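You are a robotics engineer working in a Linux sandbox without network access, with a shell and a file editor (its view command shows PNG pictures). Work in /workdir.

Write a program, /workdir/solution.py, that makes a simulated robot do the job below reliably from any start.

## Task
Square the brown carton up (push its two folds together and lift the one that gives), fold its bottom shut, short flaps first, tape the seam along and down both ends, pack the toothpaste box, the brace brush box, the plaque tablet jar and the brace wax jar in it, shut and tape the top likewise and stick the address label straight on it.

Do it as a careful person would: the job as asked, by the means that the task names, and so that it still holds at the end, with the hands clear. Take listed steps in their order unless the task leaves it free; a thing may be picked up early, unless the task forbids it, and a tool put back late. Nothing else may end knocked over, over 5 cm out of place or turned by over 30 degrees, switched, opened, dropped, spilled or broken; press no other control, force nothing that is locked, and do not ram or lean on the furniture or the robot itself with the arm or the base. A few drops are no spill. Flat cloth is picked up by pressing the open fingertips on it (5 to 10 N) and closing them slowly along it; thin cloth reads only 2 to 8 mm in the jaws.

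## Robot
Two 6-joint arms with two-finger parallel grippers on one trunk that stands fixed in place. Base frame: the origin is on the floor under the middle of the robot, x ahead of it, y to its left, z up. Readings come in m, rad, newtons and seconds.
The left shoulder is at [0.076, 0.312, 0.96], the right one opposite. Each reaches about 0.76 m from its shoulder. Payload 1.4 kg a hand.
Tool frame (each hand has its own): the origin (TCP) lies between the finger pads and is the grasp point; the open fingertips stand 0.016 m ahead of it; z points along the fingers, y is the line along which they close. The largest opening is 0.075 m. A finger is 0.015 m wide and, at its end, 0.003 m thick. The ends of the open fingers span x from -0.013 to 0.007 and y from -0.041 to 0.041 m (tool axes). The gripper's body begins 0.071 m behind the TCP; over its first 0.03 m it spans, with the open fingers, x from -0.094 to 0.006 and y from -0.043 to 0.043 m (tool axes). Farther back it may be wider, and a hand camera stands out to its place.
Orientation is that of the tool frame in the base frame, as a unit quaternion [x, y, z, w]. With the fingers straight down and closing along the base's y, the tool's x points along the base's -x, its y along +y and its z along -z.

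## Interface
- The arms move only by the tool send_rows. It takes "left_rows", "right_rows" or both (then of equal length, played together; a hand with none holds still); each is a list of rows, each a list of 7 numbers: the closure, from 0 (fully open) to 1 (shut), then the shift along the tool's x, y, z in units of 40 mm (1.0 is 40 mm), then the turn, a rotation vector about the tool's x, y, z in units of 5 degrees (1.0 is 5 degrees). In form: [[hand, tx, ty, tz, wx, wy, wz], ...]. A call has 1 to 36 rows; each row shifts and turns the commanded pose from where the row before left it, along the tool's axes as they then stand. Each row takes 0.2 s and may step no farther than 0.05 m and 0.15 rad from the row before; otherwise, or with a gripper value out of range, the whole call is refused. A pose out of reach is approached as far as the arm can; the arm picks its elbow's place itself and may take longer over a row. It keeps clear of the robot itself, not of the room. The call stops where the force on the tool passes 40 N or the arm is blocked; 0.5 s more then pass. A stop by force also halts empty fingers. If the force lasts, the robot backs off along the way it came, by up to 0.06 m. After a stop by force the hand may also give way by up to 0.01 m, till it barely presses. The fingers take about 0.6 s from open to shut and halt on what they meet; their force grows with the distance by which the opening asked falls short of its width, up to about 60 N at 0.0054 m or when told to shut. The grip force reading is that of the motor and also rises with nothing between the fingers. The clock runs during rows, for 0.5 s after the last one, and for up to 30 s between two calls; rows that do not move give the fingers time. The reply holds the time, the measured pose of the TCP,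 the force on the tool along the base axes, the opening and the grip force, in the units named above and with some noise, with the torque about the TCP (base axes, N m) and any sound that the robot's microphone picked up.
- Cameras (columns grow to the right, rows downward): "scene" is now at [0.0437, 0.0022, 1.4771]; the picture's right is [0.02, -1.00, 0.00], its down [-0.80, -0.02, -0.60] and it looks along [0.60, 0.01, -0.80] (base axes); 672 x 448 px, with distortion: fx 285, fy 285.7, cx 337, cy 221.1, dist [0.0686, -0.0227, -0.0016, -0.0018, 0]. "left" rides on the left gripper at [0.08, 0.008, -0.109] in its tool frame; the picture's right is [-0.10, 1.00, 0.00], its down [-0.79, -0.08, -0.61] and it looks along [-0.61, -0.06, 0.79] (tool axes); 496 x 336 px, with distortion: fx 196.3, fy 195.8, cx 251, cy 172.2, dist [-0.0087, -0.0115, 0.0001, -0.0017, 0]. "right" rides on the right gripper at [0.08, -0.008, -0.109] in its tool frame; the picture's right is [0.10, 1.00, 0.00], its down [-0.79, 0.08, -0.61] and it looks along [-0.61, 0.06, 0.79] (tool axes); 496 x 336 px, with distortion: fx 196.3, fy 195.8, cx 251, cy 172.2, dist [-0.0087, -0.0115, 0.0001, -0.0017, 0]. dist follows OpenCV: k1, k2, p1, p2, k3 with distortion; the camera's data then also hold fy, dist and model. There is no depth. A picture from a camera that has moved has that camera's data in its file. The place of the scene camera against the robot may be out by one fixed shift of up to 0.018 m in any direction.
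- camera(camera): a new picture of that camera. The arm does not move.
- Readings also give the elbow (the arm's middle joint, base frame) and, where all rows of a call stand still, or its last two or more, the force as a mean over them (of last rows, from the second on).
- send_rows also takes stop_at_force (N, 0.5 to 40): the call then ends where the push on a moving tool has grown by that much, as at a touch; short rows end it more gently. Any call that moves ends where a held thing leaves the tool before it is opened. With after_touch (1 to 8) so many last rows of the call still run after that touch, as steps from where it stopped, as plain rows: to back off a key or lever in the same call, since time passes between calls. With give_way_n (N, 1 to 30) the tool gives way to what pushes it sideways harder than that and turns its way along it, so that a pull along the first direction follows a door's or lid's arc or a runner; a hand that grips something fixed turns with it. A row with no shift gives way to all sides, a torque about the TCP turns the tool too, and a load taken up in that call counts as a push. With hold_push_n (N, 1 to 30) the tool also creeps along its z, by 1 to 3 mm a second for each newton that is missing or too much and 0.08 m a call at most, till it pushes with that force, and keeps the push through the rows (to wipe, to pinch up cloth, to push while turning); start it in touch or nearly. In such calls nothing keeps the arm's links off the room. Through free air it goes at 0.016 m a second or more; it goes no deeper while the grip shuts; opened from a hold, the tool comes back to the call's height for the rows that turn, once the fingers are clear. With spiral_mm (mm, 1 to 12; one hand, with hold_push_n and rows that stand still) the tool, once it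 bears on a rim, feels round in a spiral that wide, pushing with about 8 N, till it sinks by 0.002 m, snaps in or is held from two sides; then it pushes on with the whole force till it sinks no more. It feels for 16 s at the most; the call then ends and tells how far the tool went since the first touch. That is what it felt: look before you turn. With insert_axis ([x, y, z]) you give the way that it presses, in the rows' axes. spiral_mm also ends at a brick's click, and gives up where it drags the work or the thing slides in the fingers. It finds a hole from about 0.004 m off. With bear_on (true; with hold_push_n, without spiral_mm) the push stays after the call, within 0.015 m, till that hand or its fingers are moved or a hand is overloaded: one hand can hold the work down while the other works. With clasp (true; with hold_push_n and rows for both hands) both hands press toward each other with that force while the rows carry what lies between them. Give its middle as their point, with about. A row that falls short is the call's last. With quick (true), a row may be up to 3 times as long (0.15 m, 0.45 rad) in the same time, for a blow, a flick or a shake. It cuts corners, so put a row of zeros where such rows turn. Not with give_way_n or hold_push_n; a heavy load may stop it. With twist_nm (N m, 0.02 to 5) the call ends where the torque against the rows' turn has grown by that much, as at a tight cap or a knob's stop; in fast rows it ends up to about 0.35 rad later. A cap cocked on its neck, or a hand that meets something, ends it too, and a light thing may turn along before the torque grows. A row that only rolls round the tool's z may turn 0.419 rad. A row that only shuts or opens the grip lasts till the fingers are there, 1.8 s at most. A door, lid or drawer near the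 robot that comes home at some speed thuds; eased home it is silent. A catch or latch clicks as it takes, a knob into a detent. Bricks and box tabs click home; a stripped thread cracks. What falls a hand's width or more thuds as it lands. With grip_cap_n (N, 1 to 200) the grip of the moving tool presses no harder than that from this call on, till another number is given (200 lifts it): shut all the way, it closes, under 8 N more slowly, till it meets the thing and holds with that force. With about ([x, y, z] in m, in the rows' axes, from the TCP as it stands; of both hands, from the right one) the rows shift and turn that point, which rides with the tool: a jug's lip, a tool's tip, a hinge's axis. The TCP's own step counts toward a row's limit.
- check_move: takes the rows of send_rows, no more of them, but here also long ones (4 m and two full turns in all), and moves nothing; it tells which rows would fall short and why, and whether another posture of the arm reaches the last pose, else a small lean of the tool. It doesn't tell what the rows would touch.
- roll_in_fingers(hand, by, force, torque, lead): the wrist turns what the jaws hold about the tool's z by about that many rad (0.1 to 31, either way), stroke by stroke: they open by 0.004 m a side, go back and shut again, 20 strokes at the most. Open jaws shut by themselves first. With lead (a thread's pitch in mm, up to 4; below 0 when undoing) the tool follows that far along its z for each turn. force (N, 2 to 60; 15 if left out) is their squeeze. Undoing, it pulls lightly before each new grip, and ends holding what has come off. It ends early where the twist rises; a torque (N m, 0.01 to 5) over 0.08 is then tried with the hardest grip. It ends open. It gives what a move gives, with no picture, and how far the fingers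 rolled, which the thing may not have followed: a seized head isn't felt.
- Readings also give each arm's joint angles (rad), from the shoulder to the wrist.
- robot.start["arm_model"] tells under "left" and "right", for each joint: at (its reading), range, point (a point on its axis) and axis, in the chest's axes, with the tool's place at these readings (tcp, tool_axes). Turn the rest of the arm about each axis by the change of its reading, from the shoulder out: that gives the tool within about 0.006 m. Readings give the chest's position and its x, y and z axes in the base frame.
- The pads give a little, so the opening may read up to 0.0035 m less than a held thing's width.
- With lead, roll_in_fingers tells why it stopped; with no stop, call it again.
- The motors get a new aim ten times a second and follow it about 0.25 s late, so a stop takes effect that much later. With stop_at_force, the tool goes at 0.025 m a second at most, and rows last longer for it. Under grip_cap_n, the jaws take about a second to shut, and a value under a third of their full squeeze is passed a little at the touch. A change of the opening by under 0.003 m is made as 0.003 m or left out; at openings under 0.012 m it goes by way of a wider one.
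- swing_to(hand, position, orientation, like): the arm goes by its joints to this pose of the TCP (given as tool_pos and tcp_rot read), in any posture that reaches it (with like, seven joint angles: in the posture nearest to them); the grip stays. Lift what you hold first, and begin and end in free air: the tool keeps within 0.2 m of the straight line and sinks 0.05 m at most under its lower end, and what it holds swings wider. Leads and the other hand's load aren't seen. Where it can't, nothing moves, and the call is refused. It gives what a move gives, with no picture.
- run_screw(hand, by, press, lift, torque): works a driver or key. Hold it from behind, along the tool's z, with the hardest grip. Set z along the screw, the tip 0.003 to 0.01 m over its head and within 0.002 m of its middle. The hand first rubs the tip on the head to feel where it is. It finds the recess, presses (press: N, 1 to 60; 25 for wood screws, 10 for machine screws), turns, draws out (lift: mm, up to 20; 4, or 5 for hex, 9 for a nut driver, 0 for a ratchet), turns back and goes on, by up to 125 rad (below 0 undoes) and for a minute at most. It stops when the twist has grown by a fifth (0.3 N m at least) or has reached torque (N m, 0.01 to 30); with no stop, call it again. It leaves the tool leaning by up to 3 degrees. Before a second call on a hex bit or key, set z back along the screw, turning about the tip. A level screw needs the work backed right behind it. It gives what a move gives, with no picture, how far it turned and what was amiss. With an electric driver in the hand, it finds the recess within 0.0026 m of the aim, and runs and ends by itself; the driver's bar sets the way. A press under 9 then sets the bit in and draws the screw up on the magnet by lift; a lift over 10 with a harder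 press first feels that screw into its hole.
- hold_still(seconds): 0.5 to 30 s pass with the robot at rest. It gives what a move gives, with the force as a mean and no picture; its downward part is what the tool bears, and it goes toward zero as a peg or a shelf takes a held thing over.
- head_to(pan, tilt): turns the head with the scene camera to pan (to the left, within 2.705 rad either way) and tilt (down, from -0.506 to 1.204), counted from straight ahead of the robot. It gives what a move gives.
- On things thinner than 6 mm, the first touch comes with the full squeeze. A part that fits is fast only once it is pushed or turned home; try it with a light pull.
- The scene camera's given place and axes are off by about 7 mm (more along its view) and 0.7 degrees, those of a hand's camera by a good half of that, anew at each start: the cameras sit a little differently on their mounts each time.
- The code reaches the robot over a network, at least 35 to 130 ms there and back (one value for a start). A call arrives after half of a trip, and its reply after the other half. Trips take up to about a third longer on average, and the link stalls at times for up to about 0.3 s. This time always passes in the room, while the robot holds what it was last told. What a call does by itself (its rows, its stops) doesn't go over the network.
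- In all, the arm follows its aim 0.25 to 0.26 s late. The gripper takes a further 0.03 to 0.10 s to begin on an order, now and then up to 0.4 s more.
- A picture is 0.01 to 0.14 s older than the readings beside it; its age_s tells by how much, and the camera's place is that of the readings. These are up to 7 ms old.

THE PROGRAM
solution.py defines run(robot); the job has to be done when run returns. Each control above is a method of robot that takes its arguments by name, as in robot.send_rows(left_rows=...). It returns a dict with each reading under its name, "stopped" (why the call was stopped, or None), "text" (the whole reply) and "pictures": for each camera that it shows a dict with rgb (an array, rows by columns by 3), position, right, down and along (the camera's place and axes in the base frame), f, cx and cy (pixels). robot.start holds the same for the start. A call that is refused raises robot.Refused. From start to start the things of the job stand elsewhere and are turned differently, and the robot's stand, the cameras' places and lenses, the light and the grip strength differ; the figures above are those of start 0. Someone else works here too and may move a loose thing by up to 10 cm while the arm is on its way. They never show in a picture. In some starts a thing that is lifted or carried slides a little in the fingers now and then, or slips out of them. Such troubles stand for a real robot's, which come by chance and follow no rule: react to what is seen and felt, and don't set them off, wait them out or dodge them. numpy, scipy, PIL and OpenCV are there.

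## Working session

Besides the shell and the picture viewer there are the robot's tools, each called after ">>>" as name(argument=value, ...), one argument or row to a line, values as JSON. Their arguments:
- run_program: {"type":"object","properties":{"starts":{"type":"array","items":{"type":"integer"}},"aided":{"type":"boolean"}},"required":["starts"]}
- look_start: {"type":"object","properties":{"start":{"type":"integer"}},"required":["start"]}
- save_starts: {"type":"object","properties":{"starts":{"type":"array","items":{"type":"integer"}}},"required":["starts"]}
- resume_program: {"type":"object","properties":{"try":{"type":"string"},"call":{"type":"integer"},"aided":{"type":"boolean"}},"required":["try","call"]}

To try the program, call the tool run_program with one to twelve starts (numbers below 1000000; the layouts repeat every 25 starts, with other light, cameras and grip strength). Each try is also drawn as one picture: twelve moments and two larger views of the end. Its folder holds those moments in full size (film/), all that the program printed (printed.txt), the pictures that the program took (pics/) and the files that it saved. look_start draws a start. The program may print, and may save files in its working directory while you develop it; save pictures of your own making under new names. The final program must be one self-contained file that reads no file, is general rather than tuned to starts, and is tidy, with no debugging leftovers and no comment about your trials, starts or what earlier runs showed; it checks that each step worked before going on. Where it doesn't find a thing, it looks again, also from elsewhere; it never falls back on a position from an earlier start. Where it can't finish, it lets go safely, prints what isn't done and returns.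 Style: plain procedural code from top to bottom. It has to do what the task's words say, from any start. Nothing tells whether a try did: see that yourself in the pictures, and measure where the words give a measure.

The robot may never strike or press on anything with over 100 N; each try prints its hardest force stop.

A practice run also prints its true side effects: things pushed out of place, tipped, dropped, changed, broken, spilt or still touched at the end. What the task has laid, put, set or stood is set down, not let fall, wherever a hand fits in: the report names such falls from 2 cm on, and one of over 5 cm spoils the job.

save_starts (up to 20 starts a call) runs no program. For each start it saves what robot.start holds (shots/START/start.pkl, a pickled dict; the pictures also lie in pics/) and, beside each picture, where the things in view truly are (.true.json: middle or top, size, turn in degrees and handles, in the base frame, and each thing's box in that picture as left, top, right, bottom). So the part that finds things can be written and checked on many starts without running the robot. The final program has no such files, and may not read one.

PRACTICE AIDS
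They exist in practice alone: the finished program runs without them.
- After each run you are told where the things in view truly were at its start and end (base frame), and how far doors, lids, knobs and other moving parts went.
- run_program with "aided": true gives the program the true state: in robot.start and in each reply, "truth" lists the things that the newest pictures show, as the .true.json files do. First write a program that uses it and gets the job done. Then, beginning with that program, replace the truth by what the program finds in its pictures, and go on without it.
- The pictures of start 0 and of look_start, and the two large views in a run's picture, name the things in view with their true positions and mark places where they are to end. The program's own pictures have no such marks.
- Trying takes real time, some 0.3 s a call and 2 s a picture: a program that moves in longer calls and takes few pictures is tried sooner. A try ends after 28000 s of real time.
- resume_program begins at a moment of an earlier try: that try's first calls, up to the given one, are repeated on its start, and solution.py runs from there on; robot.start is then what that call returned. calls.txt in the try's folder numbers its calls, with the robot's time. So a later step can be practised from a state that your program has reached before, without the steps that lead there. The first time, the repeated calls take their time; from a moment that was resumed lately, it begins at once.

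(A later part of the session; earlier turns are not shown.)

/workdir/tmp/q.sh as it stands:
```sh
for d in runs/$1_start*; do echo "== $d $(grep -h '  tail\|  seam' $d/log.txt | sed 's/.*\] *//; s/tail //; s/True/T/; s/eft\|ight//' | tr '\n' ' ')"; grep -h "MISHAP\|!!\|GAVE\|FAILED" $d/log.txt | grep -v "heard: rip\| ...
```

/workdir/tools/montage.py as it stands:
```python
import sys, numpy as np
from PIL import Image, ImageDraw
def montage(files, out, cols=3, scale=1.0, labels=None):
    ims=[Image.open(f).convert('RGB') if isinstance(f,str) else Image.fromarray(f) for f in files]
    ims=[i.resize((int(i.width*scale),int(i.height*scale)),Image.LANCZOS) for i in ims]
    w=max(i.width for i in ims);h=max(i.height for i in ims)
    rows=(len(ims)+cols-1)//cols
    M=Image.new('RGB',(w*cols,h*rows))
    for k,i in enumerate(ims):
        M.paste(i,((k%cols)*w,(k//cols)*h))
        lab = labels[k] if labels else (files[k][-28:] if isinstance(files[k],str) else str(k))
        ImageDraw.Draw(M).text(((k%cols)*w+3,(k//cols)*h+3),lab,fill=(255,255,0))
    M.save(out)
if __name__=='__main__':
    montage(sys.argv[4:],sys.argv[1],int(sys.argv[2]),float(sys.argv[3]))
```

>>> run_program(
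  starts=[3600,3701,3804,3906,4007,4109,4210,4312,4415,4516,4617,4720],
)

```text
start 3600: the program ran to its end; ended at 1281 s after 543 calls; force stops 0; side effects: none; picture: runs/137_start3600/film.png
truly, at the start (base frame, m): brown carton middle [0.487, 0.011, 0.742], turned -85.0 degrees; toothpaste box middle [0.608, 0.24, 0.759], turned -90.0 degrees; brown carton inside top [0.443, 0.007, 0.813], turned -85.0 degrees; brace brush box middle [0.525, 0.24, 0.755], turned -90.0 degrees; plaque tablet jar middle [0.43, 0.28, 0.764], turned -90.0 degrees; brace wax jar middle [0.43, 0.202, 0.76], turned -90.0 degrees; address label middle [0.503, -0.472, 0.815], turned -88.0 degrees; brown carton back bottom flap middle [0.414, -0.136, 0.751], turned to 0.0 degrees (shut 90.0, open 0.0); brown carton front bottom flap middle [0.401, 0.003, 0.742], turned to 0.0 degrees (shut 90.0, open 0.0); brown carton back wall middle [0.5, -0.128, 0.751], turned to 178.0 degrees (shut 90.0, open 0.0); brown carton left bottom flap middle [0.402, 0.034, 0.748], turned to 0.0 degrees (shut 90.0, open 0.0); folded teal t-shirt middle [0.494, 0.482, 0.792], turned -90.0 degrees; folded teal t-shirt middle [0.495, 0.483, 0.771], turned -89.0 degrees; brown carton left wall middle [0.485, 0.041, 0.748], turned to 2.0 degrees (shut 90.0, open 0.0); folded teal t-shirt middle [0.499, 0.476, 0.75], turned -91.0 degrees; red tape gun middle [0.508, -0.292, 0.769], turned -3.0 degrees
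truly, at the end (base frame, m): brown carton middle [0.492, 0.044, 0.792], turned -37.0 degrees; brown carton inside top [0.449, -0.013, 0.748], turned -37.0 degrees; address label middle [0.433, -0.037, 0.845], turned 53.0 degrees; folded teal t-shirt middle [0.494, 0.482, 0.792], turned -90.0 degrees; folded teal t-shirt middle [0.495, 0.483, 0.771], turned -89.0 degrees; folded teal t-shirt middle [0.499, 0.476, 0.75], turned -91.0 degrees; label feeder middle [0.535, -0.471, 0.777], turned -88.0 degrees; red tape gun middle [0.497, -0.292, 0.769], turned -4.0 degrees; white goods tray middle [0.51, 0.24, 0.745], turned -90.0 degrees
truly, parts that move: brown carton back bottom flap turns from 90 (shut) to 0 (open) degrees: 0 at the start, -20.1 to 90.4 on the way, 90.3 at the end; brown carton front bottom flap turns from 90 (shut) to 0 (open) degrees: 0 at the start, -0.3 to 90.4 on the way, 90 at the end; brown carton back wall turns from 90 (shut) to 0 (open) degrees: 178 at the start, 45 to 178 on the way, 92.8 at the end; brown carton left bottom flap turns from 90 (shut) to 0 (open) degrees: 0 at the start, 0 to 164.1 on the way, 89.8 at the end; brown carton left wall turns from 90 (shut) to 0 (open) degrees: 2 at the start, 2 to 135 on the way, 87.2 at the end; brown carton left top flap turns from 90 (shut) to 0 (open) degrees: 0 at the start, 0 to 163.8 on the way, 90.5 at the end; brown carton front top flap turns from 90 (shut) to 0 (open) degrees: 0 at the start, -17.4 to 90.4 on the way, 90.3 at the end; brown carton back top flap turns from 90 (shut) to 0 (open) degrees: 0 at the start, -0.7 to 90.3 on the way, 90.3 at the end
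The carton is packed, taped and labelled.

start 3701: the program ran to its end; ended at 1479 s after 648 calls; force stops 0; side effects: none; picture: runs/137_start3701/film.png
truly, at the start (base frame, m): brown carton middle [0.454, 0.01, 0.742], turned -90.0 degrees; toothpaste box middle [0.559, 0.249, 0.759], turned -91.0 degrees; brown carton inside top [0.409, 0.01, 0.813], turned -90.0 degrees; brace brush box middle [0.476, 0.251, 0.755], turned -91.0 degrees; plaque tablet jar middle [0.382, 0.292, 0.764], turned -91.0 degrees; brace wax jar middle [0.381, 0.214, 0.76], turned -91.0 degrees; address label middle [0.452, -0.475, 0.815], turned -99.0 degrees; folded teal t-shirt middle [0.444, 0.482, 0.792], turned -90.0 degrees; folded teal t-shirt middle [0.445, 0.483, 0.771], turned -89.0 degrees; label feeder middle [0.483, -0.479, 0.777], turned -99.0 degrees; folded teal t-shirt middle [0.449, 0.476, 0.75], turned -91.0 degrees; red tape gun middle [0.463, -0.299, 0.769], turned 2.0 degrees; brown carton back bottom flap middle [0.368, -0.13, 0.751], turned to 0.0 degrees (shut 90.0, open 0.0); white goods tray middle [0.461, 0.251, 0.745], turned -91.0 degrees; brown carton back wall middle [0.454, -0.13, 0.751], turned to 178.0 degrees (shut 90.0, open 0.0)
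truly, at the end (base frame, m): brown carton middle [0.511, 0.06, 0.792], turned -36.0 degrees; brown carton inside top [0.469, 0.002, 0.748], turned -36.0 degrees; address label middle [0.451, -0.024, 0.845], turned 54.0 degrees; folded teal t-shirt middle [0.444, 0.482, 0.792], turned -90.0 degrees; folded teal t-shirt middle [0.445, 0.483, 0.771], turned -89.0 degrees; folded teal t-shirt middle [0.449, 0.476, 0.75], turned -91.0 degrees; label feeder middle [0.483, -0.479, 0.777], turned -99.0 degrees; red tape gun middle [0.461, -0.303, 0.769], turned 1.0 degrees; white goods tray middle [0.461, 0.251, 0.745], turned -91.0 degrees
truly, parts that move: brown carton back bottom flap turns from 90 (shut) to 0 (open) degrees: 0 at the start, -20.4 to 90.4 on the way, 90.1 at the end; brown carton back wall turns from 90 (shut) to 0 (open) degrees: 178 at the start, 45 to 178 on the way, 92.8 at the end; brown carton left bottom flap turns from 90 (shut) to 0 (open) degrees: 0 at the start, 0 to 165.1 on the way, 89.9 at the end; brown carton front bottom flap turns from 90 (shut) to 0 (open) degrees: 0 at the start, -1.5 to 90.3 on the way, 90 at the end; brown carton left wall turns from 90 (shut) to 0 (open) degrees: 2 at the start, 2 to 135 on the way, 87.2 at the end; brown carton left top flap turns from 90 (shut) to 0 (open) degrees: 0 at the start, 0 to 164.6 on the way, 90.1 at the end; brown carton front top flap turns from 90 (shut) to 0 (open) degrees: 0 at the start, -13.3 to 90.4 on the way, 90.3 at the end; brown carton back top flap turns from 90 (shut) to 0 (open) degrees: 0 at the start, -0.5 to 90.3 on the way, 90.2 at the end
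The carton is packed, taped and labelled.

start 3804: the program ran to its end; ended at 1358 s after 568 calls; force stops 0; side effects: none; picture: runs/137_start3804/film.png
truly, at the start (base frame, m): toothpaste box middle [0.658, 0.34, 0.759], turned -90.0 degrees; brown carton inside top [0.484, 0.11, 0.813], turned -84.0 degrees; brace brush box middle [0.575, 0.34, 0.755], turned -90.0 degrees; plaque tablet jar middle [0.48, 0.38, 0.764], turned -90.0 degrees; brace wax jar middle [0.48, 0.302, 0.76], turned -90.0 degrees; address label middle [0.514, -0.378, 0.815], turned -86.0 degrees; brown carton back bottom flap middle [0.457, -0.033, 0.751], turned to 0.0 degrees (shut 90.0, open 0.0); brown carton left bottom flap middle [0.444, 0.136, 0.748], turned to 0.0 degrees (shut 90.0, open 0.0); brown carton front bottom flap middle [0.443, 0.106, 0.742], turned to 0.0 degrees (shut 90.0, open 0.0); brown carton back wall middle [0.543, -0.025, 0.751], turned to 178.0 degrees (shut 90.0, open 0.0); brown carton left wall middle [0.526, 0.144, 0.748], turned to 2.0 degrees (shut 90.0, open 0.0); white goods tray middle [0.56, 0.34, 0.745], turned -90.0 degrees; red tape gun middle [0.573, -0.198, 0.769], turned -5.0 degrees; brown carton left top flap middle [0.608, 0.153, 0.748], turned to 0.0 degrees (shut 90.0, open 0.0); brown carton back top flap middle [0.629, -0.016, 0.751], turned to 0.0 degrees (shut 90.0, open 0.0)
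truly, at the end (base frame, m): brown carton middle [0.503, 0.066, 0.792], turned -37.0 degrees; brown carton inside top [0.46, 0.008, 0.748], turned -37.0 degrees; address label middle [0.445, -0.019, 0.845], turned 53.0 degrees; folded teal t-shirt middle [0.544, 0.582, 0.792], turned -90.0 degrees; label feeder middle [0.546, -0.376, 0.777], turned -86.0 degrees; folded teal t-shirt middle [0.545, 0.583, 0.771], turned -89.0 degrees; folded teal t-shirt middle [0.549, 0.576, 0.75], turned -91.0 degrees; white goods tray middle [0.565, 0.341, 0.745], turned -90.0 degrees
truly, parts that move: brown carton back bottom flap turns from 90 (shut) to 0 (open) degrees: 0 at the start, -18.1 to 90.4 on the way, 90.2 at the end; brown carton left bottom flap turns from 90 (shut) to 0 (open) degrees: 0 at the start, 0 to 164.4 on the way, 89.9 at the end; brown carton front bottom flap turns from 90 (shut) to 0 (open) degrees: 0 at the start, -1.7 to 90.4 on the way, 90.1 at the end; brown carton back wall turns from 90 (shut) to 0 (open) degrees: 178 at the start, 45 to 178 on the way, 92.8 at the end; brown carton left wall turns from 90 (shut) to 0 (open) degrees: 2 at the start, 2 to 135 on the way, 87.2 at the end; brown carton left top flap turns from 90 (shut) to 0 (open) degrees: 0 at the start, 0 to 164.1 on the way, 90.9 at the end; brown carton back top flap turns from 90 (shut) to 0 (open) degrees: 0 at the start, -0.7 to 90.4 on the way, 90.3 at the end; brown carton front top flap turns from 90 (shut) to 0 (open) degrees: 0 at the start, -14.1 to 90.4 on the way, 90.3 at the end
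The carton is packed, taped and labelled.

start 3906: the program ran to its end; ended at 1345 s after 547 calls; force stops 0; side effects: none; picture: runs/137_start3906/film.png
truly, at the start (base frame, m): brown carton middle [0.422, 0.061, 0.742], turned -82.0 degrees; toothpaste box middle [0.558, 0.29, 0.759], turned -90.0 degrees; brown carton inside top [0.378, 0.054, 0.813], turned -82.0 degrees; brace brush box middle [0.475, 0.29, 0.755], turned -90.0 degrees; plaque tablet jar middle [0.38, 0.33, 0.764], turned -90.0 degrees; brace wax jar middle [0.38, 0.252, 0.76], turned -90.0 degrees; address label middle [0.509, -0.435, 0.815], turned -87.0 degrees; brown carton back bottom flap middle [0.357, -0.09, 0.751], turned to 0.0 degrees (shut 90.0, open 0.0); brown carton front bottom flap middle [0.336, 0.048, 0.742], turned to 0.0 degrees (shut 90.0, open 0.0); brown carton left bottom flap middle [0.336, 0.079, 0.748], turned to 0.0 degrees (shut 90.0, open 0.0); brown carton back wall middle [0.442, -0.078, 0.751], turned to 178.0 degrees (shut 90.0, open 0.0); folded teal t-shirt middle [0.444, 0.532, 0.792], turned -90.0 degrees; brown carton left wall middle [0.417, 0.091, 0.748], turned to 2.0 degrees (shut 90.0, open 0.0); folded teal t-shirt middle [0.445, 0.533, 0.771], turned -89.0 degrees; folded teal t-shirt middle [0.449, 0.526, 0.75], turned -91.0 degrees; brown carton back top flap middle [0.528, -0.065, 0.751], turned to 0.0 degrees (shut 90.0, open 0.0)
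truly, at the end (base frame, m): brown carton middle [0.499, 0.084, 0.792], turned -34.0 degrees; brown carton inside top [0.459, 0.024, 0.748], turned -34.0 degrees; address label middle [0.445, -0.006, 0.845], turned 56.0 degrees; folded teal t-shirt middle [0.444, 0.532, 0.792], turned -90.0 degrees; folded teal t-shirt middle [0.445, 0.533, 0.771], turned -89.0 degrees; folded teal t-shirt middle [0.449, 0.526, 0.75], turned -91.0 degrees; label feeder middle [0.541, -0.434, 0.777], turned -87.0 degrees; white goods tray middle [0.46, 0.29, 0.745], turned -90.0 degrees; red tape gun middle [0.479, -0.282, 0.769], turned 4.0 degrees
truly, parts that move: brown carton back bottom flap turns from 90 (shut) to 0 (open) degrees: 0 at the start, -21.8 to 90.4 on the way, 90.2 at the end; brown carton front bottom flap turns from 90 (shut) to 0 (open) degrees: 0 at the start, -1.5 to 90.4 on the way, 90 at the end; brown carton left bottom flap turns from 90 (shut) to 0 (open) degrees: 0 at the start, 0 to 164.9 on the way, 89.8 at the end; brown carton back wall turns from 90 (shut) to 0 (open) degrees: 178 at the start, 45 to 178 on the way, 92.8 at the end; brown carton left wall turns from 90 (shut) to 0 (open) degrees: 2 at the start, 2 to 135 on the way, 87.2 at the end; brown carton back top flap turns from 90 (shut) to 0 (open) degrees: 0 at the start, -0.4 to 90.3 on the way, 90.2 at the end; brown carton left top flap turns from 90 (shut) to 0 (open) degrees: 0 at the start, 0 to 164.9 on the way, 90.5 at the end; brown carton front top flap turns from 90 (shut) to 0 (open) degrees: 0 at the start, -16.8 to 90.4 on the way, 90.3 at the end
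The carton is packed, taped and labelled.

start 4007: the program ran to its end; ended at 1320 s after 562 calls; force stops 0; side effects: none; picture: runs/137_start4007/film.png
truly, at the start (base frame, m): toothpaste box middle [0.658, 0.34, 0.759], turned -90.0 degrees; brown carton inside top [0.483, 0.083, 0.813], turned -76.0 degrees; brace brush box middle [0.575, 0.34, 0.755], turned -90.0 degrees; plaque tablet jar middle [0.48, 0.38, 0.764], turned -90.0 degrees; brace wax jar middle [0.48, 0.302, 0.76], turned -90.0 degrees; address label middle [0.427, -0.38, 0.815], turned -88.0 degrees; brown carton back bottom flap middle [0.475, -0.063, 0.751], turned to 0.0 degrees (shut 90.0, open 0.0); brown carton front bottom flap middle [0.442, 0.073, 0.742], turned to 0.0 degrees (shut 90.0, open 0.0); brown carton left bottom flap middle [0.439, 0.104, 0.748], turned to 0.0 degrees (shut 90.0, open 0.0); brown carton back wall middle [0.559, -0.042, 0.751], turned to 178.0 degrees (shut 90.0, open 0.0); red tape gun middle [0.545, -0.209, 0.769], turned 3.0 degrees; brown carton left wall middle [0.519, 0.123, 0.748], turned to 2.0 degrees (shut 90.0, open 0.0); label feeder middle [0.459, -0.379, 0.777], turned -88.0 degrees; brown carton back top flap middle [0.643, -0.022, 0.751], turned to 0.0 degrees (shut 90.0, open 0.0); folded teal t-shirt middle [0.544, 0.582, 0.792], turned -90.0 degrees; folded teal t-shirt middle [0.545, 0.583, 0.771], turned -89.0 degrees
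truly, at the end (base frame, m): brown carton middle [0.503, 0.074, 0.792], turned -36.0 degrees; brown carton inside top [0.461, 0.016, 0.748], turned -36.0 degrees; address label middle [0.445, -0.01, 0.845], turned 54.0 degrees; label feeder middle [0.459, -0.379, 0.777], turned -88.0 degrees; folded teal t-shirt middle [0.544, 0.582, 0.792], turned -90.0 degrees; folded teal t-shirt middle [0.545, 0.583, 0.771], turned -89.0 degrees; folded teal t-shirt middle [0.549, 0.576, 0.75], turned -91.0 degrees; white goods tray middle [0.56, 0.34, 0.745], turned -90.0 degrees
truly, parts that move: brown carton back bottom flap turns from 90 (shut) to 0 (open) degrees: 0 at the start, -19.1 to 90.4 on the way, 90 at the end; brown carton front bottom flap turns from 90 (shut) to 0 (open) degrees: 0 at the start, -2.5 to 90.4 on the way, 90.1 at the end; brown carton left bottom flap turns from 90 (shut) to 0 (open) degrees: 0 at the start, 0 to 164.9 on the way, 89.8 at the end; brown carton back wall turns from 90 (shut) to 0 (open) degrees: 178 at the start, 45 to 178 on the way, 92.8 at the end; brown carton left wall turns from 90 (shut) to 0 (open) degrees: 2 at the start, 2 to 135 on the way, 87.2 at the end; brown carton back top flap turns from 90 (shut) to 0 (open) degrees: 0 at the start, -0.6 to 90.4 on the way, 90.3 at the end; brown carton left top flap turns from 90 (shut) to 0 (open) degrees: 0 at the start, 0 to 163.8 on the way, 90.3 at the end; brown carton front top flap turns from 90 (shut) to 0 (open) degrees: 0 at the start, -15.1 to 90.3 on the way, 90.3 at the end
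The carton is packed, taped and labelled.

start 4109: the program ran to its end; ended at 1291 s after 552 calls; force stops 0; side effects: none; picture: runs/137_start4109/film.png
truly, at the start (base frame, m): brown carton middle [0.381, -0.007, 0.742], turned -86.0 degrees; toothpaste box middle [0.508, 0.24, 0.759], turned -90.0 degrees; brown carton inside top [0.337, -0.01, 0.813], turned -86.0 degrees; brace brush box middle [0.425, 0.24, 0.755], turned -90.0 degrees; plaque tablet jar middle [0.33, 0.28, 0.764], turned -90.0 degrees; brace wax jar middle [0.33, 0.202, 0.76], turned -90.0 degrees; address label middle [0.422, -0.474, 0.815], turned -89.0 degrees; brown carton back bottom flap middle [0.304, -0.152, 0.751], turned to 0.0 degrees (shut 90.0, open 0.0); brown carton front bottom flap middle [0.295, -0.012, 0.742], turned to 0.0 degrees (shut 90.0, open 0.0); brown carton back wall middle [0.39, -0.146, 0.751], turned to 178.0 degrees (shut 90.0, open 0.0); white goods tray middle [0.41, 0.24, 0.745], turned -90.0 degrees; brown carton left bottom flap middle [0.297, 0.018, 0.748], turned to 0.0 degrees (shut 90.0, open 0.0); brown carton left wall middle [0.379, 0.023, 0.748], turned to 2.0 degrees (shut 90.0, open 0.0); brown carton back top flap middle [0.476, -0.141, 0.751], turned to 0.0 degrees (shut 90.0, open 0.0); brown carton front top flap middle [0.467, -0.001, 0.742], turned to 0.0 degrees (shut 90.0, open 0.0); brown carton left top flap middle [0.462, 0.028, 0.748], turned to 0.0 degrees (shut 90.0, open 0.0)
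truly, at the end (base frame, m): brown carton middle [0.481, 0.047, 0.792], turned -35.0 degrees; brown carton inside top [0.44, -0.011, 0.748], turned -35.0 degrees; address label middle [0.426, -0.04, 0.845], turned 55.0 degrees; folded teal t-shirt middle [0.394, 0.482, 0.792], turned -90.0 degrees; folded teal t-shirt middle [0.395, 0.483, 0.771], turned -89.0 degrees; folded teal t-shirt middle [0.399, 0.476, 0.75], turned -91.0 degrees; label feeder middle [0.454, -0.473, 0.777], turned -89.0 degrees; red tape gun middle [0.404, -0.31, 0.769], turned 7.0 degrees; white goods tray middle [0.41, 0.24, 0.745], turned -90.0 degrees
truly, parts that move: brown carton back bottom flap turns from 90 (shut) to 0 (open) degrees: 0 at the start, -13.2 to 90.4 on the way, 90.3 at the end; brown carton front bottom flap turns from 90 (shut) to 0 (open) degrees: 0 at the start, -1.5 to 90.4 on the way, 90.1 at the end; brown carton back wall turns from 90 (shut) to 0 (open) degrees: 178 at the start, 45 to 178 on the way, 92.8 at the end; brown carton left bottom flap turns from 90 (shut) to 0 (open) degrees: 0 at the start, 0 to 164.3 on the way, 89.8 at the end; brown carton left wall turns from 90 (shut) to 0 (open) degrees: 2 at the start, 2 to 135 on the way, 87.2 at the end; brown carton back top flap turns from 90 (shut) to 0 (open) degrees: 0 at the start, -1.7 to 90.3 on the way, 90.2 at the end; brown carton front top flap turns from 90 (shut) to 0 (open) degrees: 0 at the start, -11.4 to 90.4 on the way, 90.3 at the end; brown carton left top flap turns from 90 (shut) to 0 (open) degrees: 0 at the start, 0 to 163.1 on the way, 90.1 at the end
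The carton is packed, taped and labelled.

start 4210: the program ran to its end; ended at 1548 s after 655 calls; force stops 0; side effects: none; picture: runs/137_start4210/film.png
truly, at the start (base frame, m): brown carton middle [0.496, 0.056, 0.742], turned -79.0 degrees; toothpaste box middle [0.608, 0.29, 0.759], turned -90.0 degrees; brown carton inside top [0.452, 0.047, 0.813], turned -79.0 degrees; brace brush box middle [0.525, 0.29, 0.755], turned -90.0 degrees; plaque tablet jar middle [0.43, 0.33, 0.764], turned -90.0 degrees; brace wax jar middle [0.43, 0.252, 0.76], turned -90.0 degrees; address label middle [0.445, -0.432, 0.815], turned -95.0 degrees; brown carton back bottom flap middle [0.439, -0.098, 0.751], turned to 0.0 degrees (shut 90.0, open 0.0); brown carton front bottom flap middle [0.411, 0.039, 0.742], turned to 0.0 degrees (shut 90.0, open 0.0); brown carton left bottom flap middle [0.409, 0.069, 0.748], turned to 0.0 degrees (shut 90.0, open 0.0); folded teal t-shirt middle [0.494, 0.532, 0.792], turned -90.0 degrees; folded teal t-shirt middle [0.495, 0.533, 0.771], turned -89.0 degrees; brown carton back wall middle [0.523, -0.082, 0.751], turned to 178.0 degrees (shut 90.0, open 0.0); brown carton left wall middle [0.49, 0.085, 0.748], turned to 2.0 degrees (shut 90.0, open 0.0); folded teal t-shirt middle [0.499, 0.526, 0.75], turned -91.0 degrees; red tape gun middle [0.502, -0.26, 0.769], turned 6.0 degrees
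truly, at the end (base frame, m): brown carton middle [0.487, 0.071, 0.792], turned -36.0 degrees; brown carton inside top [0.445, 0.013, 0.748], turned -36.0 degrees; address label middle [0.43, -0.018, 0.845], turned 54.0 degrees; label feeder middle [0.476, -0.435, 0.777], turned -95.0 degrees; folded teal t-shirt middle [0.494, 0.532, 0.792], turned -90.0 degrees; folded teal t-shirt middle [0.495, 0.533, 0.771], turned -89.0 degrees; folded teal t-shirt middle [0.499, 0.526, 0.75], turned -91.0 degrees; white goods tray middle [0.51, 0.29, 0.745], turned -90.0 degrees; red tape gun middle [0.5, -0.266, 0.769], turned 4.0 degrees
truly, parts that move: brown carton back bottom flap turns from 90 (shut) to 0 (open) degrees: 0 at the start, -20.2 to 90.4 on the way, 90.1 at the end; brown carton front bottom flap turns from 90 (shut) to 0 (open) degrees: 0 at the start, -0.2 to 90.4 on the way, 90 at the end; brown carton left bottom flap turns from 90 (shut) to 0 (open) degrees: 0 at the start, 0 to 164.8 on the way, 89.8 at the end; brown carton back wall turns from 90 (shut) to 0 (open) degrees: 178 at the start, 45 to 178 on the way, 92.8 at the end; brown carton left wall turns from 90 (shut) to 0 (open) degrees: 2 at the start, 2 to 135 on the way, 87.2 at the end; brown carton left top flap turns from 90 (shut) to 0 (open) degrees: 0 at the start, 0 to 138.9 on the way, 89.9 at the end; brown carton front top flap turns from 90 (shut) to 0 (open) degrees: 0 at the start, -16.6 to 90.4 on the way, 90.3 at the end; brown carton back top flap turns from 90 (shut) to 0 (open) degrees: 0 at the start, -0.7 to 90.4 on the way, 90.3 at the end
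The carton is packed, taped and labelled.

start 4312: the program ran to its end; ended at 1303 s after 534 calls; force stops 0; side effects: none; picture: runs/137_start4312/film.png
truly, at the start (base frame, m): brown carton middle [0.408, -0.007, 0.742], turned -94.0 degrees; toothpaste box middle [0.558, 0.24, 0.759], turned -90.0 degrees; brown carton inside top [0.364, -0.003, 0.813], turned -94.0 degrees; brace brush box middle [0.475, 0.24, 0.755], turned -90.0 degrees; plaque tablet jar middle [0.38, 0.28, 0.764], turned -90.0 degrees; brace wax jar middle [0.38, 0.202, 0.76], turned -90.0 degrees; address label middle [0.408, -0.468, 0.815], turned -92.0 degrees; brown carton back bottom flap middle [0.312, -0.14, 0.751], turned to 0.0 degrees (shut 90.0, open 0.0); brown carton front bottom flap middle [0.322, -0.001, 0.742], turned to 0.0 degrees (shut 90.0, open 0.0); brown carton back wall middle [0.398, -0.146, 0.751], turned to 178.0 degrees (shut 90.0, open 0.0); brown carton left bottom flap middle [0.328, 0.029, 0.748], turned to 0.0 degrees (shut 90.0, open 0.0); folded teal t-shirt middle [0.444, 0.482, 0.792], turned -90.0 degrees; brown carton left wall middle [0.41, 0.024, 0.748], turned to 2.0 degrees (shut 90.0, open 0.0); folded teal t-shirt middle [0.445, 0.483, 0.771], turned -89.0 degrees; folded teal t-shirt middle [0.449, 0.476, 0.75], turned -91.0 degrees; brown carton back top flap middle [0.485, -0.152, 0.751], turned to 0.0 degrees (shut 90.0, open 0.0)
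truly, at the end (base frame, m): brown carton middle [0.492, 0.052, 0.792], turned -37.0 degrees; brown carton inside top [0.45, -0.006, 0.748], turned -37.0 degrees; address label middle [0.436, -0.033, 0.845], turned 53.0 degrees; folded teal t-shirt middle [0.444, 0.482, 0.792], turned -90.0 degrees; label feeder middle [0.44, -0.469, 0.777], turned -92.0 degrees; folded teal t-shirt middle [0.445, 0.483, 0.771], turned -89.0 degrees; folded teal t-shirt middle [0.449, 0.476, 0.75], turned -91.0 degrees; red tape gun middle [0.468, -0.322, 0.769], turned -2.0 degrees; white goods tray middle [0.46, 0.24, 0.745], turned -90.0 degrees
truly, parts that move: brown carton back bottom flap turns from 90 (shut) to 0 (open) degrees: 0 at the start, -20.8 to 90.4 on the way, 90.2 at the end; brown carton front bottom flap turns from 90 (shut) to 0 (open) degrees: 0 at the start, -0.3 to 90.4 on the way, 90 at the end; brown carton back wall turns from 90 (shut) to 0 (open) degrees: 178 at the start, 45 to 178 on the way, 92.8 at the end; brown carton left bottom flap turns from 90 (shut) to 0 (open) degrees: 0 at the start, 0 to 164.2 on the way, 89.8 at the end; brown carton left wall turns from 90 (shut) to 0 (open) degrees: 2 at the start, 2 to 135 on the way, 87.2 at the end; brown carton back top flap turns from 90 (shut) to 0 (open) degrees: 0 at the start, -0.7 to 90.4 on the way, 90.3 at the end; brown carton left top flap turns from 90 (shut) to 0 (open) degrees: 0 at the start, 0 to 163.5 on the way, 90.5 at the end; brown carton front top flap turns from 90 (shut) to 0 (open) degrees: 0 at the start, -15.9 to 90.4 on the way, 90.3 at the end
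The carton is packed, taped and labelled.

start 4415: the program ran to its end; ended at 1322 s after 555 calls; force stops 0; side effects: none; picture: runs/137_start4415/film.png
truly, at the start (base frame, m): toothpaste box middle [0.608, 0.24, 0.759], turned -90.0 degrees; brown carton inside top [0.47, 0.02, 0.813], turned -90.0 degrees; brace brush box middle [0.525, 0.24, 0.755], turned -90.0 degrees; plaque tablet jar middle [0.43, 0.28, 0.764], turned -90.0 degrees; brace wax jar middle [0.43, 0.202, 0.76], turned -90.0 degrees; address label middle [0.431, -0.486, 0.815], turned -92.0 degrees; brown carton back bottom flap middle [0.429, -0.12, 0.751], turned to 0.0 degrees (shut 90.0, open 0.0); white goods tray middle [0.51, 0.24, 0.745], turned -90.0 degrees; brown carton left bottom flap middle [0.433, 0.05, 0.748], turned to 0.0 degrees (shut 90.0, open 0.0); brown carton front bottom flap middle [0.429, 0.02, 0.742], turned to 0.0 degrees (shut 90.0, open 0.0); brown carton left wall middle [0.515, 0.05, 0.748], turned to 2.0 degrees (shut 90.0, open 0.0); brown carton back wall middle [0.515, -0.12, 0.751], turned to 178.0 degrees (shut 90.0, open 0.0); folded teal t-shirt middle [0.494, 0.482, 0.792], turned -90.0 degrees; folded teal t-shirt middle [0.495, 0.483, 0.771], turned -89.0 degrees; folded teal t-shirt middle [0.499, 0.476, 0.75], turned -91.0 degrees; brown carton left top flap middle [0.597, 0.05, 0.748], turned to 0.0 degrees (shut 90.0, open 0.0)
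truly, at the end (base frame, m): brown carton middle [0.491, 0.045, 0.792], turned -34.0 degrees; brown carton inside top [0.451, -0.014, 0.748], turned -34.0 degrees; address label middle [0.436, -0.044, 0.845], turned 55.0 degrees; label feeder middle [0.463, -0.487, 0.777], turned -92.0 degrees; folded teal t-shirt middle [0.494, 0.482, 0.792], turned -90.0 degrees; folded teal t-shirt middle [0.495, 0.483, 0.771], turned -89.0 degrees; folded teal t-shirt middle [0.499, 0.476, 0.75], turned -91.0 degrees; red tape gun middle [0.517, -0.322, 0.769], turned 3.0 degrees; white goods tray middle [0.51, 0.24, 0.745], turned -90.0 degrees
truly, parts that move: brown carton back bottom flap turns from 90 (shut) to 0 (open) degrees: 0 at the start, -19.2 to 90.4 on the way, 90.2 at the end; brown carton left bottom flap turns from 90 (shut) to 0 (open) degrees: 0 at the start, 0 to 164.6 on the way, 89.8 at the end; brown carton front bottom flap turns from 90 (shut) to 0 (open) degrees: 0 at the start, -0.3 to 90.4 on the way, 90 at the end; brown carton left wall turns from 90 (shut) to 0 (open) degrees: 2 at the start, 2 to 135 on the way, 87.2 at the end; brown carton back wall turns from 90 (shut) to 0 (open) degrees: 178 at the start, 45 to 178 on the way, 92.8 at the end; brown carton left top flap turns from 90 (shut) to 0 (open) degrees: 0 at the start, 0 to 163.8 on the way, 90.4 at the end; brown carton front top flap turns from 90 (shut) to 0 (open) degrees: 0 at the start, -17 to 90.3 on the way, 90.3 at the end; brown carton back top flap turns from 90 (shut) to 0 (open) degrees: 0 at the start, -0.7 to 90.3 on the way, 90.2 at the end
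The carton is packed, taped and labelled.

start 4516: the program ran to its end; ended at 1439 s after 619 calls; force stops 0; side effects: none; picture: runs/137_start4516/film.png
truly, at the start (base frame, m): toothpaste box middle [0.508, 0.24, 0.759], turned -90.0 degrees; brown carton inside top [0.37, 0.02, 0.813], turned -90.0 degrees; brace brush box middle [0.425, 0.24, 0.755], turned -90.0 degrees; plaque tablet jar middle [0.33, 0.28, 0.764], turned -90.0 degrees; brace wax jar middle [0.33, 0.202, 0.76], turned -90.0 degrees; address label middle [0.359, -0.48, 0.815], turned -90.0 degrees; brown carton back bottom flap middle [0.329, -0.12, 0.751], turned to 0.0 degrees (shut 90.0, open 0.0); brown carton front bottom flap middle [0.329, 0.02, 0.742], turned to 0.0 degrees (shut 90.0, open 0.0); brown carton left bottom flap middle [0.333, 0.05, 0.748], turned to 0.0 degrees (shut 90.0, open 0.0); white goods tray middle [0.41, 0.24, 0.745], turned -90.0 degrees; brown carton back wall middle [0.415, -0.12, 0.751], turned to 178.0 degrees (shut 90.0, open 0.0); brown carton left wall middle [0.415, 0.05, 0.748], turned to 2.0 degrees (shut 90.0, open 0.0); brown carton left top flap middle [0.497, 0.05, 0.748], turned to 0.0 degrees (shut 90.0, open 0.0); brown carton back top flap middle [0.501, -0.12, 0.751], turned to 0.0 degrees (shut 90.0, open 0.0); brown carton front top flap middle [0.501, 0.02, 0.742], turned to 0.0 degrees (shut 90.0, open 0.0); folded teal t-shirt middle [0.394, 0.482, 0.792], turned -90.0 degrees
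truly, at the end (base frame, m): brown carton middle [0.482, 0.044, 0.792], turned -35.0 degrees; brown carton inside top [0.441, -0.015, 0.748], turned -35.0 degrees; address label middle [0.427, -0.043, 0.845], turned 55.0 degrees; folded teal t-shirt middle [0.394, 0.482, 0.792], turned -90.0 degrees; label feeder middle [0.391, -0.48, 0.777], turned -90.0 degrees; folded teal t-shirt middle [0.395, 0.483, 0.771], turned -89.0 degrees; folded teal t-shirt middle [0.399, 0.476, 0.75], turned -91.0 degrees; red tape gun middle [0.425, -0.332, 0.769], turned -1.0 degrees; white goods tray middle [0.413, 0.241, 0.745], turned -91.0 degrees
truly, parts that move: brown carton back bottom flap turns from 90 (shut) to 0 (open) degrees: 0 at the start, -20.7 to 90.4 on the way, 90.2 at the end; brown carton front bottom flap turns from 90 (shut) to 0 (open) degrees: 0 at the start, -0.3 to 90.4 on the way, 90.1 at the end; brown carton left bottom flap turns from 90 (shut) to 0 (open) degrees: 0 at the start, 0 to 164.9 on the way, 89.8 at the end; brown carton back wall turns from 90 (shut) to 0 (open) degrees: 178 at the start, 45 to 178 on the way, 92.8 at the end; brown carton left wall turns from 90 (shut) to 0 (open) degrees: 2 at the start, 2 to 135 on the way, 87.2 at the end; brown carton left top flap turns from 90 (shut) to 0 (open) degrees: 0 at the start, 0 to 163.7 on the way, 90.6 at the end; brown carton back top flap turns from 90 (shut) to 0 (open) degrees: 0 at the start, -0.9 to 90.4 on the way, 90.3 at the end; brown carton front top flap turns from 90 (shut) to 0 (open) degrees: 0 at the start, -18.4 to 90.4 on the way, 90.3 at the end
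The carton is packed, taped and labelled.

start 4617: the program ran to its end; ended at 1315 s after 544 calls; force stops 0; side effects: none; picture: runs/137_start4617/film.png
truly, at the start (base frame, m): brown carton middle [0.441, -0.041, 0.742], turned -80.0 degrees; toothpaste box middle [0.558, 0.19, 0.759], turned -90.0 degrees; brown carton inside top [0.397, -0.048, 0.813], turned -80.0 degrees; brace brush box middle [0.475, 0.19, 0.755], turned -90.0 degrees; plaque tablet jar middle [0.38, 0.23, 0.764], turned -90.0 degrees; brace wax jar middle [0.38, 0.152, 0.76], turned -90.0 degrees; address label middle [0.396, -0.533, 0.815], turned -81.0 degrees; folded teal t-shirt middle [0.444, 0.432, 0.792], turned -90.0 degrees; label feeder middle [0.428, -0.528, 0.777], turned -81.0 degrees; folded teal t-shirt middle [0.445, 0.433, 0.771], turned -89.0 degrees; folded teal t-shirt middle [0.449, 0.426, 0.75], turned -91.0 degrees; red tape gun middle [0.475, -0.371, 0.769], turned -1.0 degrees; brown carton back bottom flap middle [0.379, -0.193, 0.751], turned to 0.0 degrees (shut 90.0, open 0.0); white goods tray middle [0.46, 0.19, 0.745], turned -90.0 degrees; brown carton back wall middle [0.464, -0.179, 0.751], turned to 178.0 degrees (shut 90.0, open 0.0)
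truly, at the end (base frame, m): brown carton middle [0.496, -0.004, 0.792], turned -36.0 degrees; address label middle [0.438, -0.092, 0.845], turned 54.0 degrees; folded teal t-shirt middle [0.444, 0.432, 0.792], turned -90.0 degrees; label feeder middle [0.428, -0.528, 0.777], turned -81.0 degrees; folded teal t-shirt middle [0.445, 0.433, 0.771], turned -89.0 degrees; folded teal t-shirt middle [0.449, 0.426, 0.75], turned -91.0 degrees; red tape gun middle [0.472, -0.371, 0.769], turned 0.0 degrees; brown carton back wall middle [0.416, -0.124, 0.792], turned to 92.8 degrees (shut 90.0, open 0.0); brown carton back top flap middle [0.437, -0.095, 0.843], turned to 90.3 degrees (shut 90.0, open 0.0); white goods tray middle [0.46, 0.19, 0.745], turned -90.0 degrees
truly, parts that move: brown carton back bottom flap turns from 90 (shut) to 0 (open) degrees: 0 at the start, -20 to 90.4 on the way, 90.3 at the end; brown carton back wall turns from 90 (shut) to 0 (open) degrees: 178 at the start, 45 to 178 on the way, 92.8 at the end; brown carton left bottom flap turns from 90 (shut) to 0 (open) degrees: 0 at the start, 0 to 164.5 on the way, 89.8 at the end; brown carton front bottom flap turns from 90 (shut) to 0 (open) degrees: 0 at the start, -0.7 to 90.4 on the way, 90.1 at the end; brown carton left wall turns from 90 (shut) to 0 (open) degrees: 2 at the start, 2 to 135 on the way, 87.2 at the end; brown carton left top flap turns from 90 (shut) to 0 (open) degrees: 0 at the start, 0 to 163.8 on the way, 90.3 at the end; brown carton front top flap turns from 90 (shut) to 0 (open) degrees: 0 at the start, -17.6 to 90.3 on the way, 90.3 at the end; brown carton back top flap turns from 90 (shut) to 0 (open) degrees: 0 at the start, -1.1 to 90.4 on the way, 90.3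 at the end
The carton is packed, taped and labelled.

start 4720: the program ran to its end; ended at 1309 s after 546 calls; force stops 0; side effects: none; picture: runs/137_start4720/film.png
truly, at the start (base frame, m): brown carton middle [0.471, -0.055, 0.742], turned -92.0 degrees; toothpaste box middle [0.608, 0.19, 0.759], turned -90.0 degrees; brown carton inside top [0.427, -0.053, 0.813], turned -92.0 degrees; brace brush box middle [0.525, 0.19, 0.755], turned -90.0 degrees; plaque tablet jar middle [0.43, 0.23, 0.764], turned -90.0 degrees; brace wax jar middle [0.43, 0.152, 0.76], turned -90.0 degrees; address label middle [0.419, -0.537, 0.815], turned -83.0 degrees; brown carton back bottom flap middle [0.38, -0.191, 0.751], turned to 0.0 degrees (shut 90.0, open 0.0); folded teal t-shirt middle [0.494, 0.432, 0.792], turned -90.0 degrees; brown carton front bottom flap middle [0.385, -0.052, 0.742], turned to 0.0 degrees (shut 90.0, open 0.0); folded teal t-shirt middle [0.495, 0.433, 0.771], turned -89.0 degrees; brown carton left bottom flap middle [0.39, -0.022, 0.748], turned to 0.0 degrees (shut 90.0, open 0.0); brown carton back wall middle [0.466, -0.194, 0.751], turned to 178.0 degrees (shut 90.0, open 0.0); folded teal t-shirt middle [0.499, 0.426, 0.75], turned -91.0 degrees; brown carton left wall middle [0.472, -0.025, 0.748], turned to 2.0 degrees (shut 90.0, open 0.0); brown carton back top flap middle [0.553, -0.198, 0.751], turned to 0.0 degrees (shut 90.0, open 0.0)
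truly, at the end (base frame, m): brown carton middle [0.514, 0.001, 0.792], turned -35.0 degrees; address label middle [0.464, -0.086, 0.846], turned 54.0 degrees; label feeder middle [0.451, -0.533, 0.777], turned -83.0 degrees; folded teal t-shirt middle [0.494, 0.432, 0.792], turned -90.0 degrees; folded teal t-shirt middle [0.495, 0.433, 0.771], turned -89.0 degrees; folded teal t-shirt middle [0.499, 0.426, 0.75], turned -91.0 degrees; red tape gun middle [0.506, -0.368, 0.769], turned 7.0 degrees; brown carton back wall middle [0.437, -0.12, 0.792], turned to 92.8 degrees (shut 90.0, open 0.0); brown carton back top flap middle [0.458, -0.091, 0.843], turned to 90.3 degrees (shut 90.0, open 0.0)
truly, parts that move: brown carton back bottom flap turns from 90 (shut) to 0 (open) degrees: 0 at the start, -21 to 90.4 on the way, 90.2 at the end; brown carton front bottom flap turns from 90 (shut) to 0 (open) degrees: 0 at the start, -1.1 to 90.4 on the way, 90.1 at the end; brown carton left bottom flap turns from 90 (shut) to 0 (open) degrees: 0 at the start, 0 to 165.4 on the way, 89.8 at the end; brown carton back wall turns from 90 (shut) to 0 (open) degrees: 178 at the start, 45 to 178 on the way, 92.8 at the end; brown carton left wall turns from 90 (shut) to 0 (open) degrees: 2 at the start, 2 to 135 on the way, 87.2 at the end; brown carton back top flap turns from 90 (shut) to 0 (open) degrees: 0 at the start, -0.3 to 90.4 on the way, 90.3 at the end; brown carton left top flap turns from 90 (shut) to 0 (open) degrees: 0 at the start, 0 to 164.4 on the way, 91.1 at the end; brown carton front top flap turns from 90 (shut) to 0 (open) degrees: 0 at the start, -14.6 to 90.4 on the way, 90.3 at the end
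The carton is packed, taped and labelled.
```

```bash
cd /workdir; bash tmp/q.sh 137; cat tmp/ends.py; python3 tmp/ends.py 137 3600 3701 3804 3906 4007 4109 4210 4312 4415 4516 4617 4720
```

```text
== runs/137_start3600     
== runs/137_start3701     
[356] MISHAP the brace wax jar was missed pack:1879 pick:1821
[482] !! stopped in row 19 (right hand): the held thing left the tool; the commanded pose is now the measured one stopped in row 19 (right hand): the held thing left the 
[482] MISHAP a move was cut short (stopped in row 19 (right hand): the held thing left the tool; the commanded pose is now the measured one) tape:1649 shut_long_flaps:155
== runs/137_start3804     
[296] MISHAP the toothpaste box was missed pack:1879 pick:1821
== runs/137_start3906     
== runs/137_start4007     
== runs/137_start4109     
[27] !! stopped in row 6 (right hand): the held thing left the tool; the commanded pose is now the measured one stopped in row 6 (right hand): the held thing left the too
[27] MISHAP a move was cut short (stopped in row 6 (right hand): the held thing left the tool; the commanded pose is now the measured one) square_up:1182 make_room:1162 m
[68] !!  left hand out of reach, approached as far as the arm can: row 5 (row 5: the arm would meet the robot's body; short by 0.005 m and 0.0 rad)
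[320] MISHAP the plaque tablet jar was missed pack:1879 pick:1821
== runs/137_start4210      
[187] !! stopped in row 5 (right hand): the held thing left the tool; the commanded pose is now the measured one stopped in row 5 (right hand): the held thing left the to
[187] MISHAP a move was cut short (stopped in row 5 (right hand): the held thing left the tool; the commanded pose is now the measured one) park_gun:1104 move_gun:924
[341] MISHAP the plaque tablet jar was missed pack:1879 pick:1821
[423] MISHAP the short flaps do not stay down fold_short_flaps:1392
[547] MISHAP the tape does not hold tape:1663
== runs/137_start4312     
== runs/137_start4415     
[302] MISHAP the brace brush box was missed pack:1879 pick:1821
== runs/137_start4516     
[296] !! stopped in row 10 (left hand): the held thing left the tool; the commanded pose is now the measured one stopped in row 10 (left hand): the held thing left the to
[296] MISHAP a move was cut short (stopped in row 10 (left hand): the held thing left the tool; the commanded pose is now the measured one) pack:1879 pick:1823
[315] MISHAP the toothpaste box was missed pack:1879 pick:1821
[333] !! stopped in row 8 (left hand): the held thing left the tool; the commanded pose is now the measured one stopped in row 8 (left hand): the held thing left the tool
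[333] MISHAP a move was cut short (stopped in row 8 (left hand): the held thing left the tool; the commanded pose is now the measured one) pack:1879 pick:1823
[366] MISHAP the brace brush box was missed pack:1879 pick:1821
== runs/137_start4617     
== runs/137_start4720     
import sys,glob,os,cv2,numpy as np
sys.path[:0]=['/workdir/tools']
from montage import montage
run=int(sys.argv[1]); starts=sys.argv[2:] or [d.split('start')[1] for d in sorted(glob.glob(f'/workdir/runs/{run:03d}_start*'))]
ims=[];L=[]
for s in starts:
    d=f'/workdir/runs/{run:03d}_start{s}'
    im=cv2.imread(d+'/film.png')[...,::-1]
    ims.append(im[600:1000]); L.append(s)
montage(ims,'/workdir/tmp/m.png',1,1.0,L)
```

View /workdir/tmp/m.png

```text
read_image /workdir/tmp/m.png failed: ret.returncode=1, ret.stderr=b'convert: the picture is 1280x4800 pixels; each side may be at most 4096\n'
```

```bash
cd /workdir && ls runs/137_start4210/film; grep -v "sight\|scene" runs/137_start4210/log.txt | sed -n '/MARK filled/,$p' | cut -c1-170
```

```text
00_0s.png
01_79s.png
02_202s.png
03_412s.png
04_576s.png
05_756s.png
06_852s.png
07_985s.png
08_1124s.png
09_1269s.png
10_1422s.png
11_1548s.png
[389] MARK filled [417  22] yaw 8.8 skew 86.8 [-4 -1  3  0] err  
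[393] bend 3 6.0 19:57 [ -5 -58 159] [ -9  71 130]
[394] bend 3 6.0 36:55 [ -5 -44 153] [ -9  72 130]
[395] bend 3 5.3 51:55 [ -7 -33 143] [ -9  73 129]
[396] bend 3 4.4 63:55 [ -7 -26 134] [ -8  75 129]
[400] bend 1 6.0 19:56 [-10  58 157] [  3 -52 134]
[401] bend 1 6.0 36:54 [ -9  44 151] [  4 -51 135]
[402] bend 1 5.3 51:54 [ -7  33 142] [  4 -53 135]
[403] bend 1 4.4 64:54 [ -6  26 133] [  5 -55 135]
[404] broken
[411] MARK broken [419  18] yaw 9.7 skew 87.1 [-4 28  3 28] err  
[414] 120 [118, 115]
[415] 168 [149, 170]
[423] MISHAP the short flaps do not stay down fold_short_flaps:1392
[423] then
[430] MARK again [419  18] yaw 9.8 skew 87.3 [-3 78  3 92] err  
[430] MARK broken [419  18] yaw 9.8 skew 87.3 [-3 78  3 92] err  
[433] 120 [126, 127]
[434] 168 [148, 170]
[442] MARK short [419  18] yaw 9.8 skew 87.4 [-4 81  3 94] err  
[458] MARK turn [459  16] yaw 52.3 skew 86.9 [-3 81  3 95] err  
[462] bend 2 8.0 19:59 [-39  -6 168] [ 71   3 129]
[463] bend 2 8.0 33:57 [-26  -5 161] [ 72   3 129]
[464] bend 2 7.3 44:56 [-18  -4 154] [ 73   3 129]
[465] bend 2 6.5 54:56 [-12  -4 147] [ 73   3 129]
[466] bend 2 5.7 62:55 [ -8  -4 140] [ 74   3 129]
[467] near down [94.039  0.048]
[475] MARK near [453  11] yaw 53.4 skew 86.7 [-3 82 49 95] err  
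[478] cradle [-75   2  85]
[480] bend 0 8.0 17:52 [ 39   5 158] [-72   1  87]
[481] bend 0 8.0 31:50 [ 28   5 154] [-73   2  87]
[482] bend 0 7.5 45:50 [ 18   5 147] [-74   2  86]
[483] bend 0 6.4 57:50 [ 11   5 139] [-75   2  86]
[484] bend 0 5.6 67:49 [  7   5 131] [-75   1  86]
[485] far down [94.318  0.043]
[493] MARK far [454  11] yaw 53.6 skew 87.3 [49 87 54 94] err  
[502]   seat [0 0 2] -0.5 -0.8 1.0 2.0 [0 0 0]
[504]   seat [0 0 1] 0.8 -0.9 1.0 4.8 [ 0  0 -3]
[508]   seat [0 0 0] 1.2 -0.9 0.97 7.0 [ 0  0 -4]
[510] straddle [ 1 72 -1]
[511]   seat [0 0 1] 0.7 -0.6 0.97 6.1 [ 0  0 -3]
[513] press [  -1 -106  -42] r
[514] up [  -3 -107  -18] rrr
[516]   seat [0 0 1] 0.8 -1.0 0.97 4.8 [ 0  0 -4]
[517] land [ -2 -95   9] rrrr
[518] mid [  2 -25  10] rrrrrr
[521]   seat [0 0 1] 0.8 -0.7 0.97 4.7 [ 0  0 -3]
[523] late [-4 73 10] rrrrrrrrrrrr
[525] hold [51 25 -1]
[526]   seat [ 0 -1  2] 0.5 -0.7 1.0 2.3 [ 0  0 -3]
[527] end [-4 91 10] rrrrrrrrrrrrr
[528] edge [  4 121 -10] rrrrrrrrrrrrr
[529]   seat [ 0 -1  1] 0.5 -0.6 1.0 2.5 [ 0  0 -3]
[530] down [  0 116 -48] rrrrrrrrrrrrrr
[531] cut 42 [  0 117 -49] rrrrrrrrrrrrrrsrsr
[532] cut 32 [  2 120 -47] rrrrrrrrrrrrrrsrsrs
[533] off [  2 139 -46] rrrrrrrrrrrrrrsrsrs
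[537]   seat [0 0 1] 1.3 -0.4 1.0 3.7 [ 0  0 -5]
[547]   tail left [-0.01  0.04  0.27]
[547] MISHAP the tape does not hold tape:1663
[547] then
[554] MARK again [452  12] yaw 53.5 skew 86.6 [61 90 59 90] err  
[563]   seat [-2  0  4] -1.0 -0.5 1.0 3.1 [2 0 0]
[565]   seat [-1  0  2] 0.3 -0.4 1.0 4.7 [ 1  0 -3]
[569]   seat [0 0 3] 0.2 -0.5 0.97 6.2 [ 0  0 -3]
[571] straddle [ 1 90 -2]
[572]   seat [0 0 2] 0.6 -0.3 0.94 6.7 [ 0  0 -4]
[574] press [  -1 -108  -41] r
[575] up [  -1 -109  -18] rrr
[577]   seat [-1  0  2] 0.8 -1.1 1.0 4.9 [ 1  0 -4]
[578] land [ -1 -91   9] rrrr
[579] mid [  2 -22  11] rrrrrr
[582]   seat [-1  0  2] 0.4 -0.8 0.97 4.5 [ 1  0 -4]
[584] late [-4 75 11] rrrrrrrrrrr
[586] hold [51 25 -1]
[587]   seat [-1 -1  3] -0.4 -0.5 1.0 3.4 [ 1  0 -2]
[588] end [-4 92 11] rrrrrrrrrrrr
[589] edge [  3 122  -7] rrrrrrrrrrrrr
[590]   seat [-1  0  2] -0.2 -0.7 1.0 3.0 [ 1  0 -2]
[591] down [ -2 115 -47] rrrrrrrrrrrrrrrr
[592] cut 42 [  0 116 -47] rrrrrrrrrrrrrrrrsrsr
[593] cut 32 [  0 118 -46] rrrrrrrrrrrrrrrrsrsrs
[594] off [ -1 140 -47] rrrrrrrrrrrrrrrrsrsrs
[598]   seat [0 0 2] 0.4 -0.6 1.0 4.4 [ 0  0 -4]
[608]   tail left [0.4  0.42 0.44]
[611]   tail right [0.41 0.46 0.48]
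[611] MARK tape [452  12] yaw 53.7 skew 87.2 [90 90 90 90] err  
[618]   low True
[625] MARK gun [452  12] yaw 53.7 skew 87.2 [90 90 90 90] err  
[627]   label [ 448 -433  740] -5.0
[629]   closer (array([ 449, -435,  740]), np.float64(-6.0), 0.67)
[630] under [-36   4  74]
[631] touch [-31   3  77] 0
[633] pinched 0.0005 [-31   3  95] 0
[639]   in hand [  2  -3 740] 0.0
[641] laid
[643] pinned
[645] pulled
[652] label
[654]   on top (array([-33,  -5,   0]), np.float64(-1.0))
```

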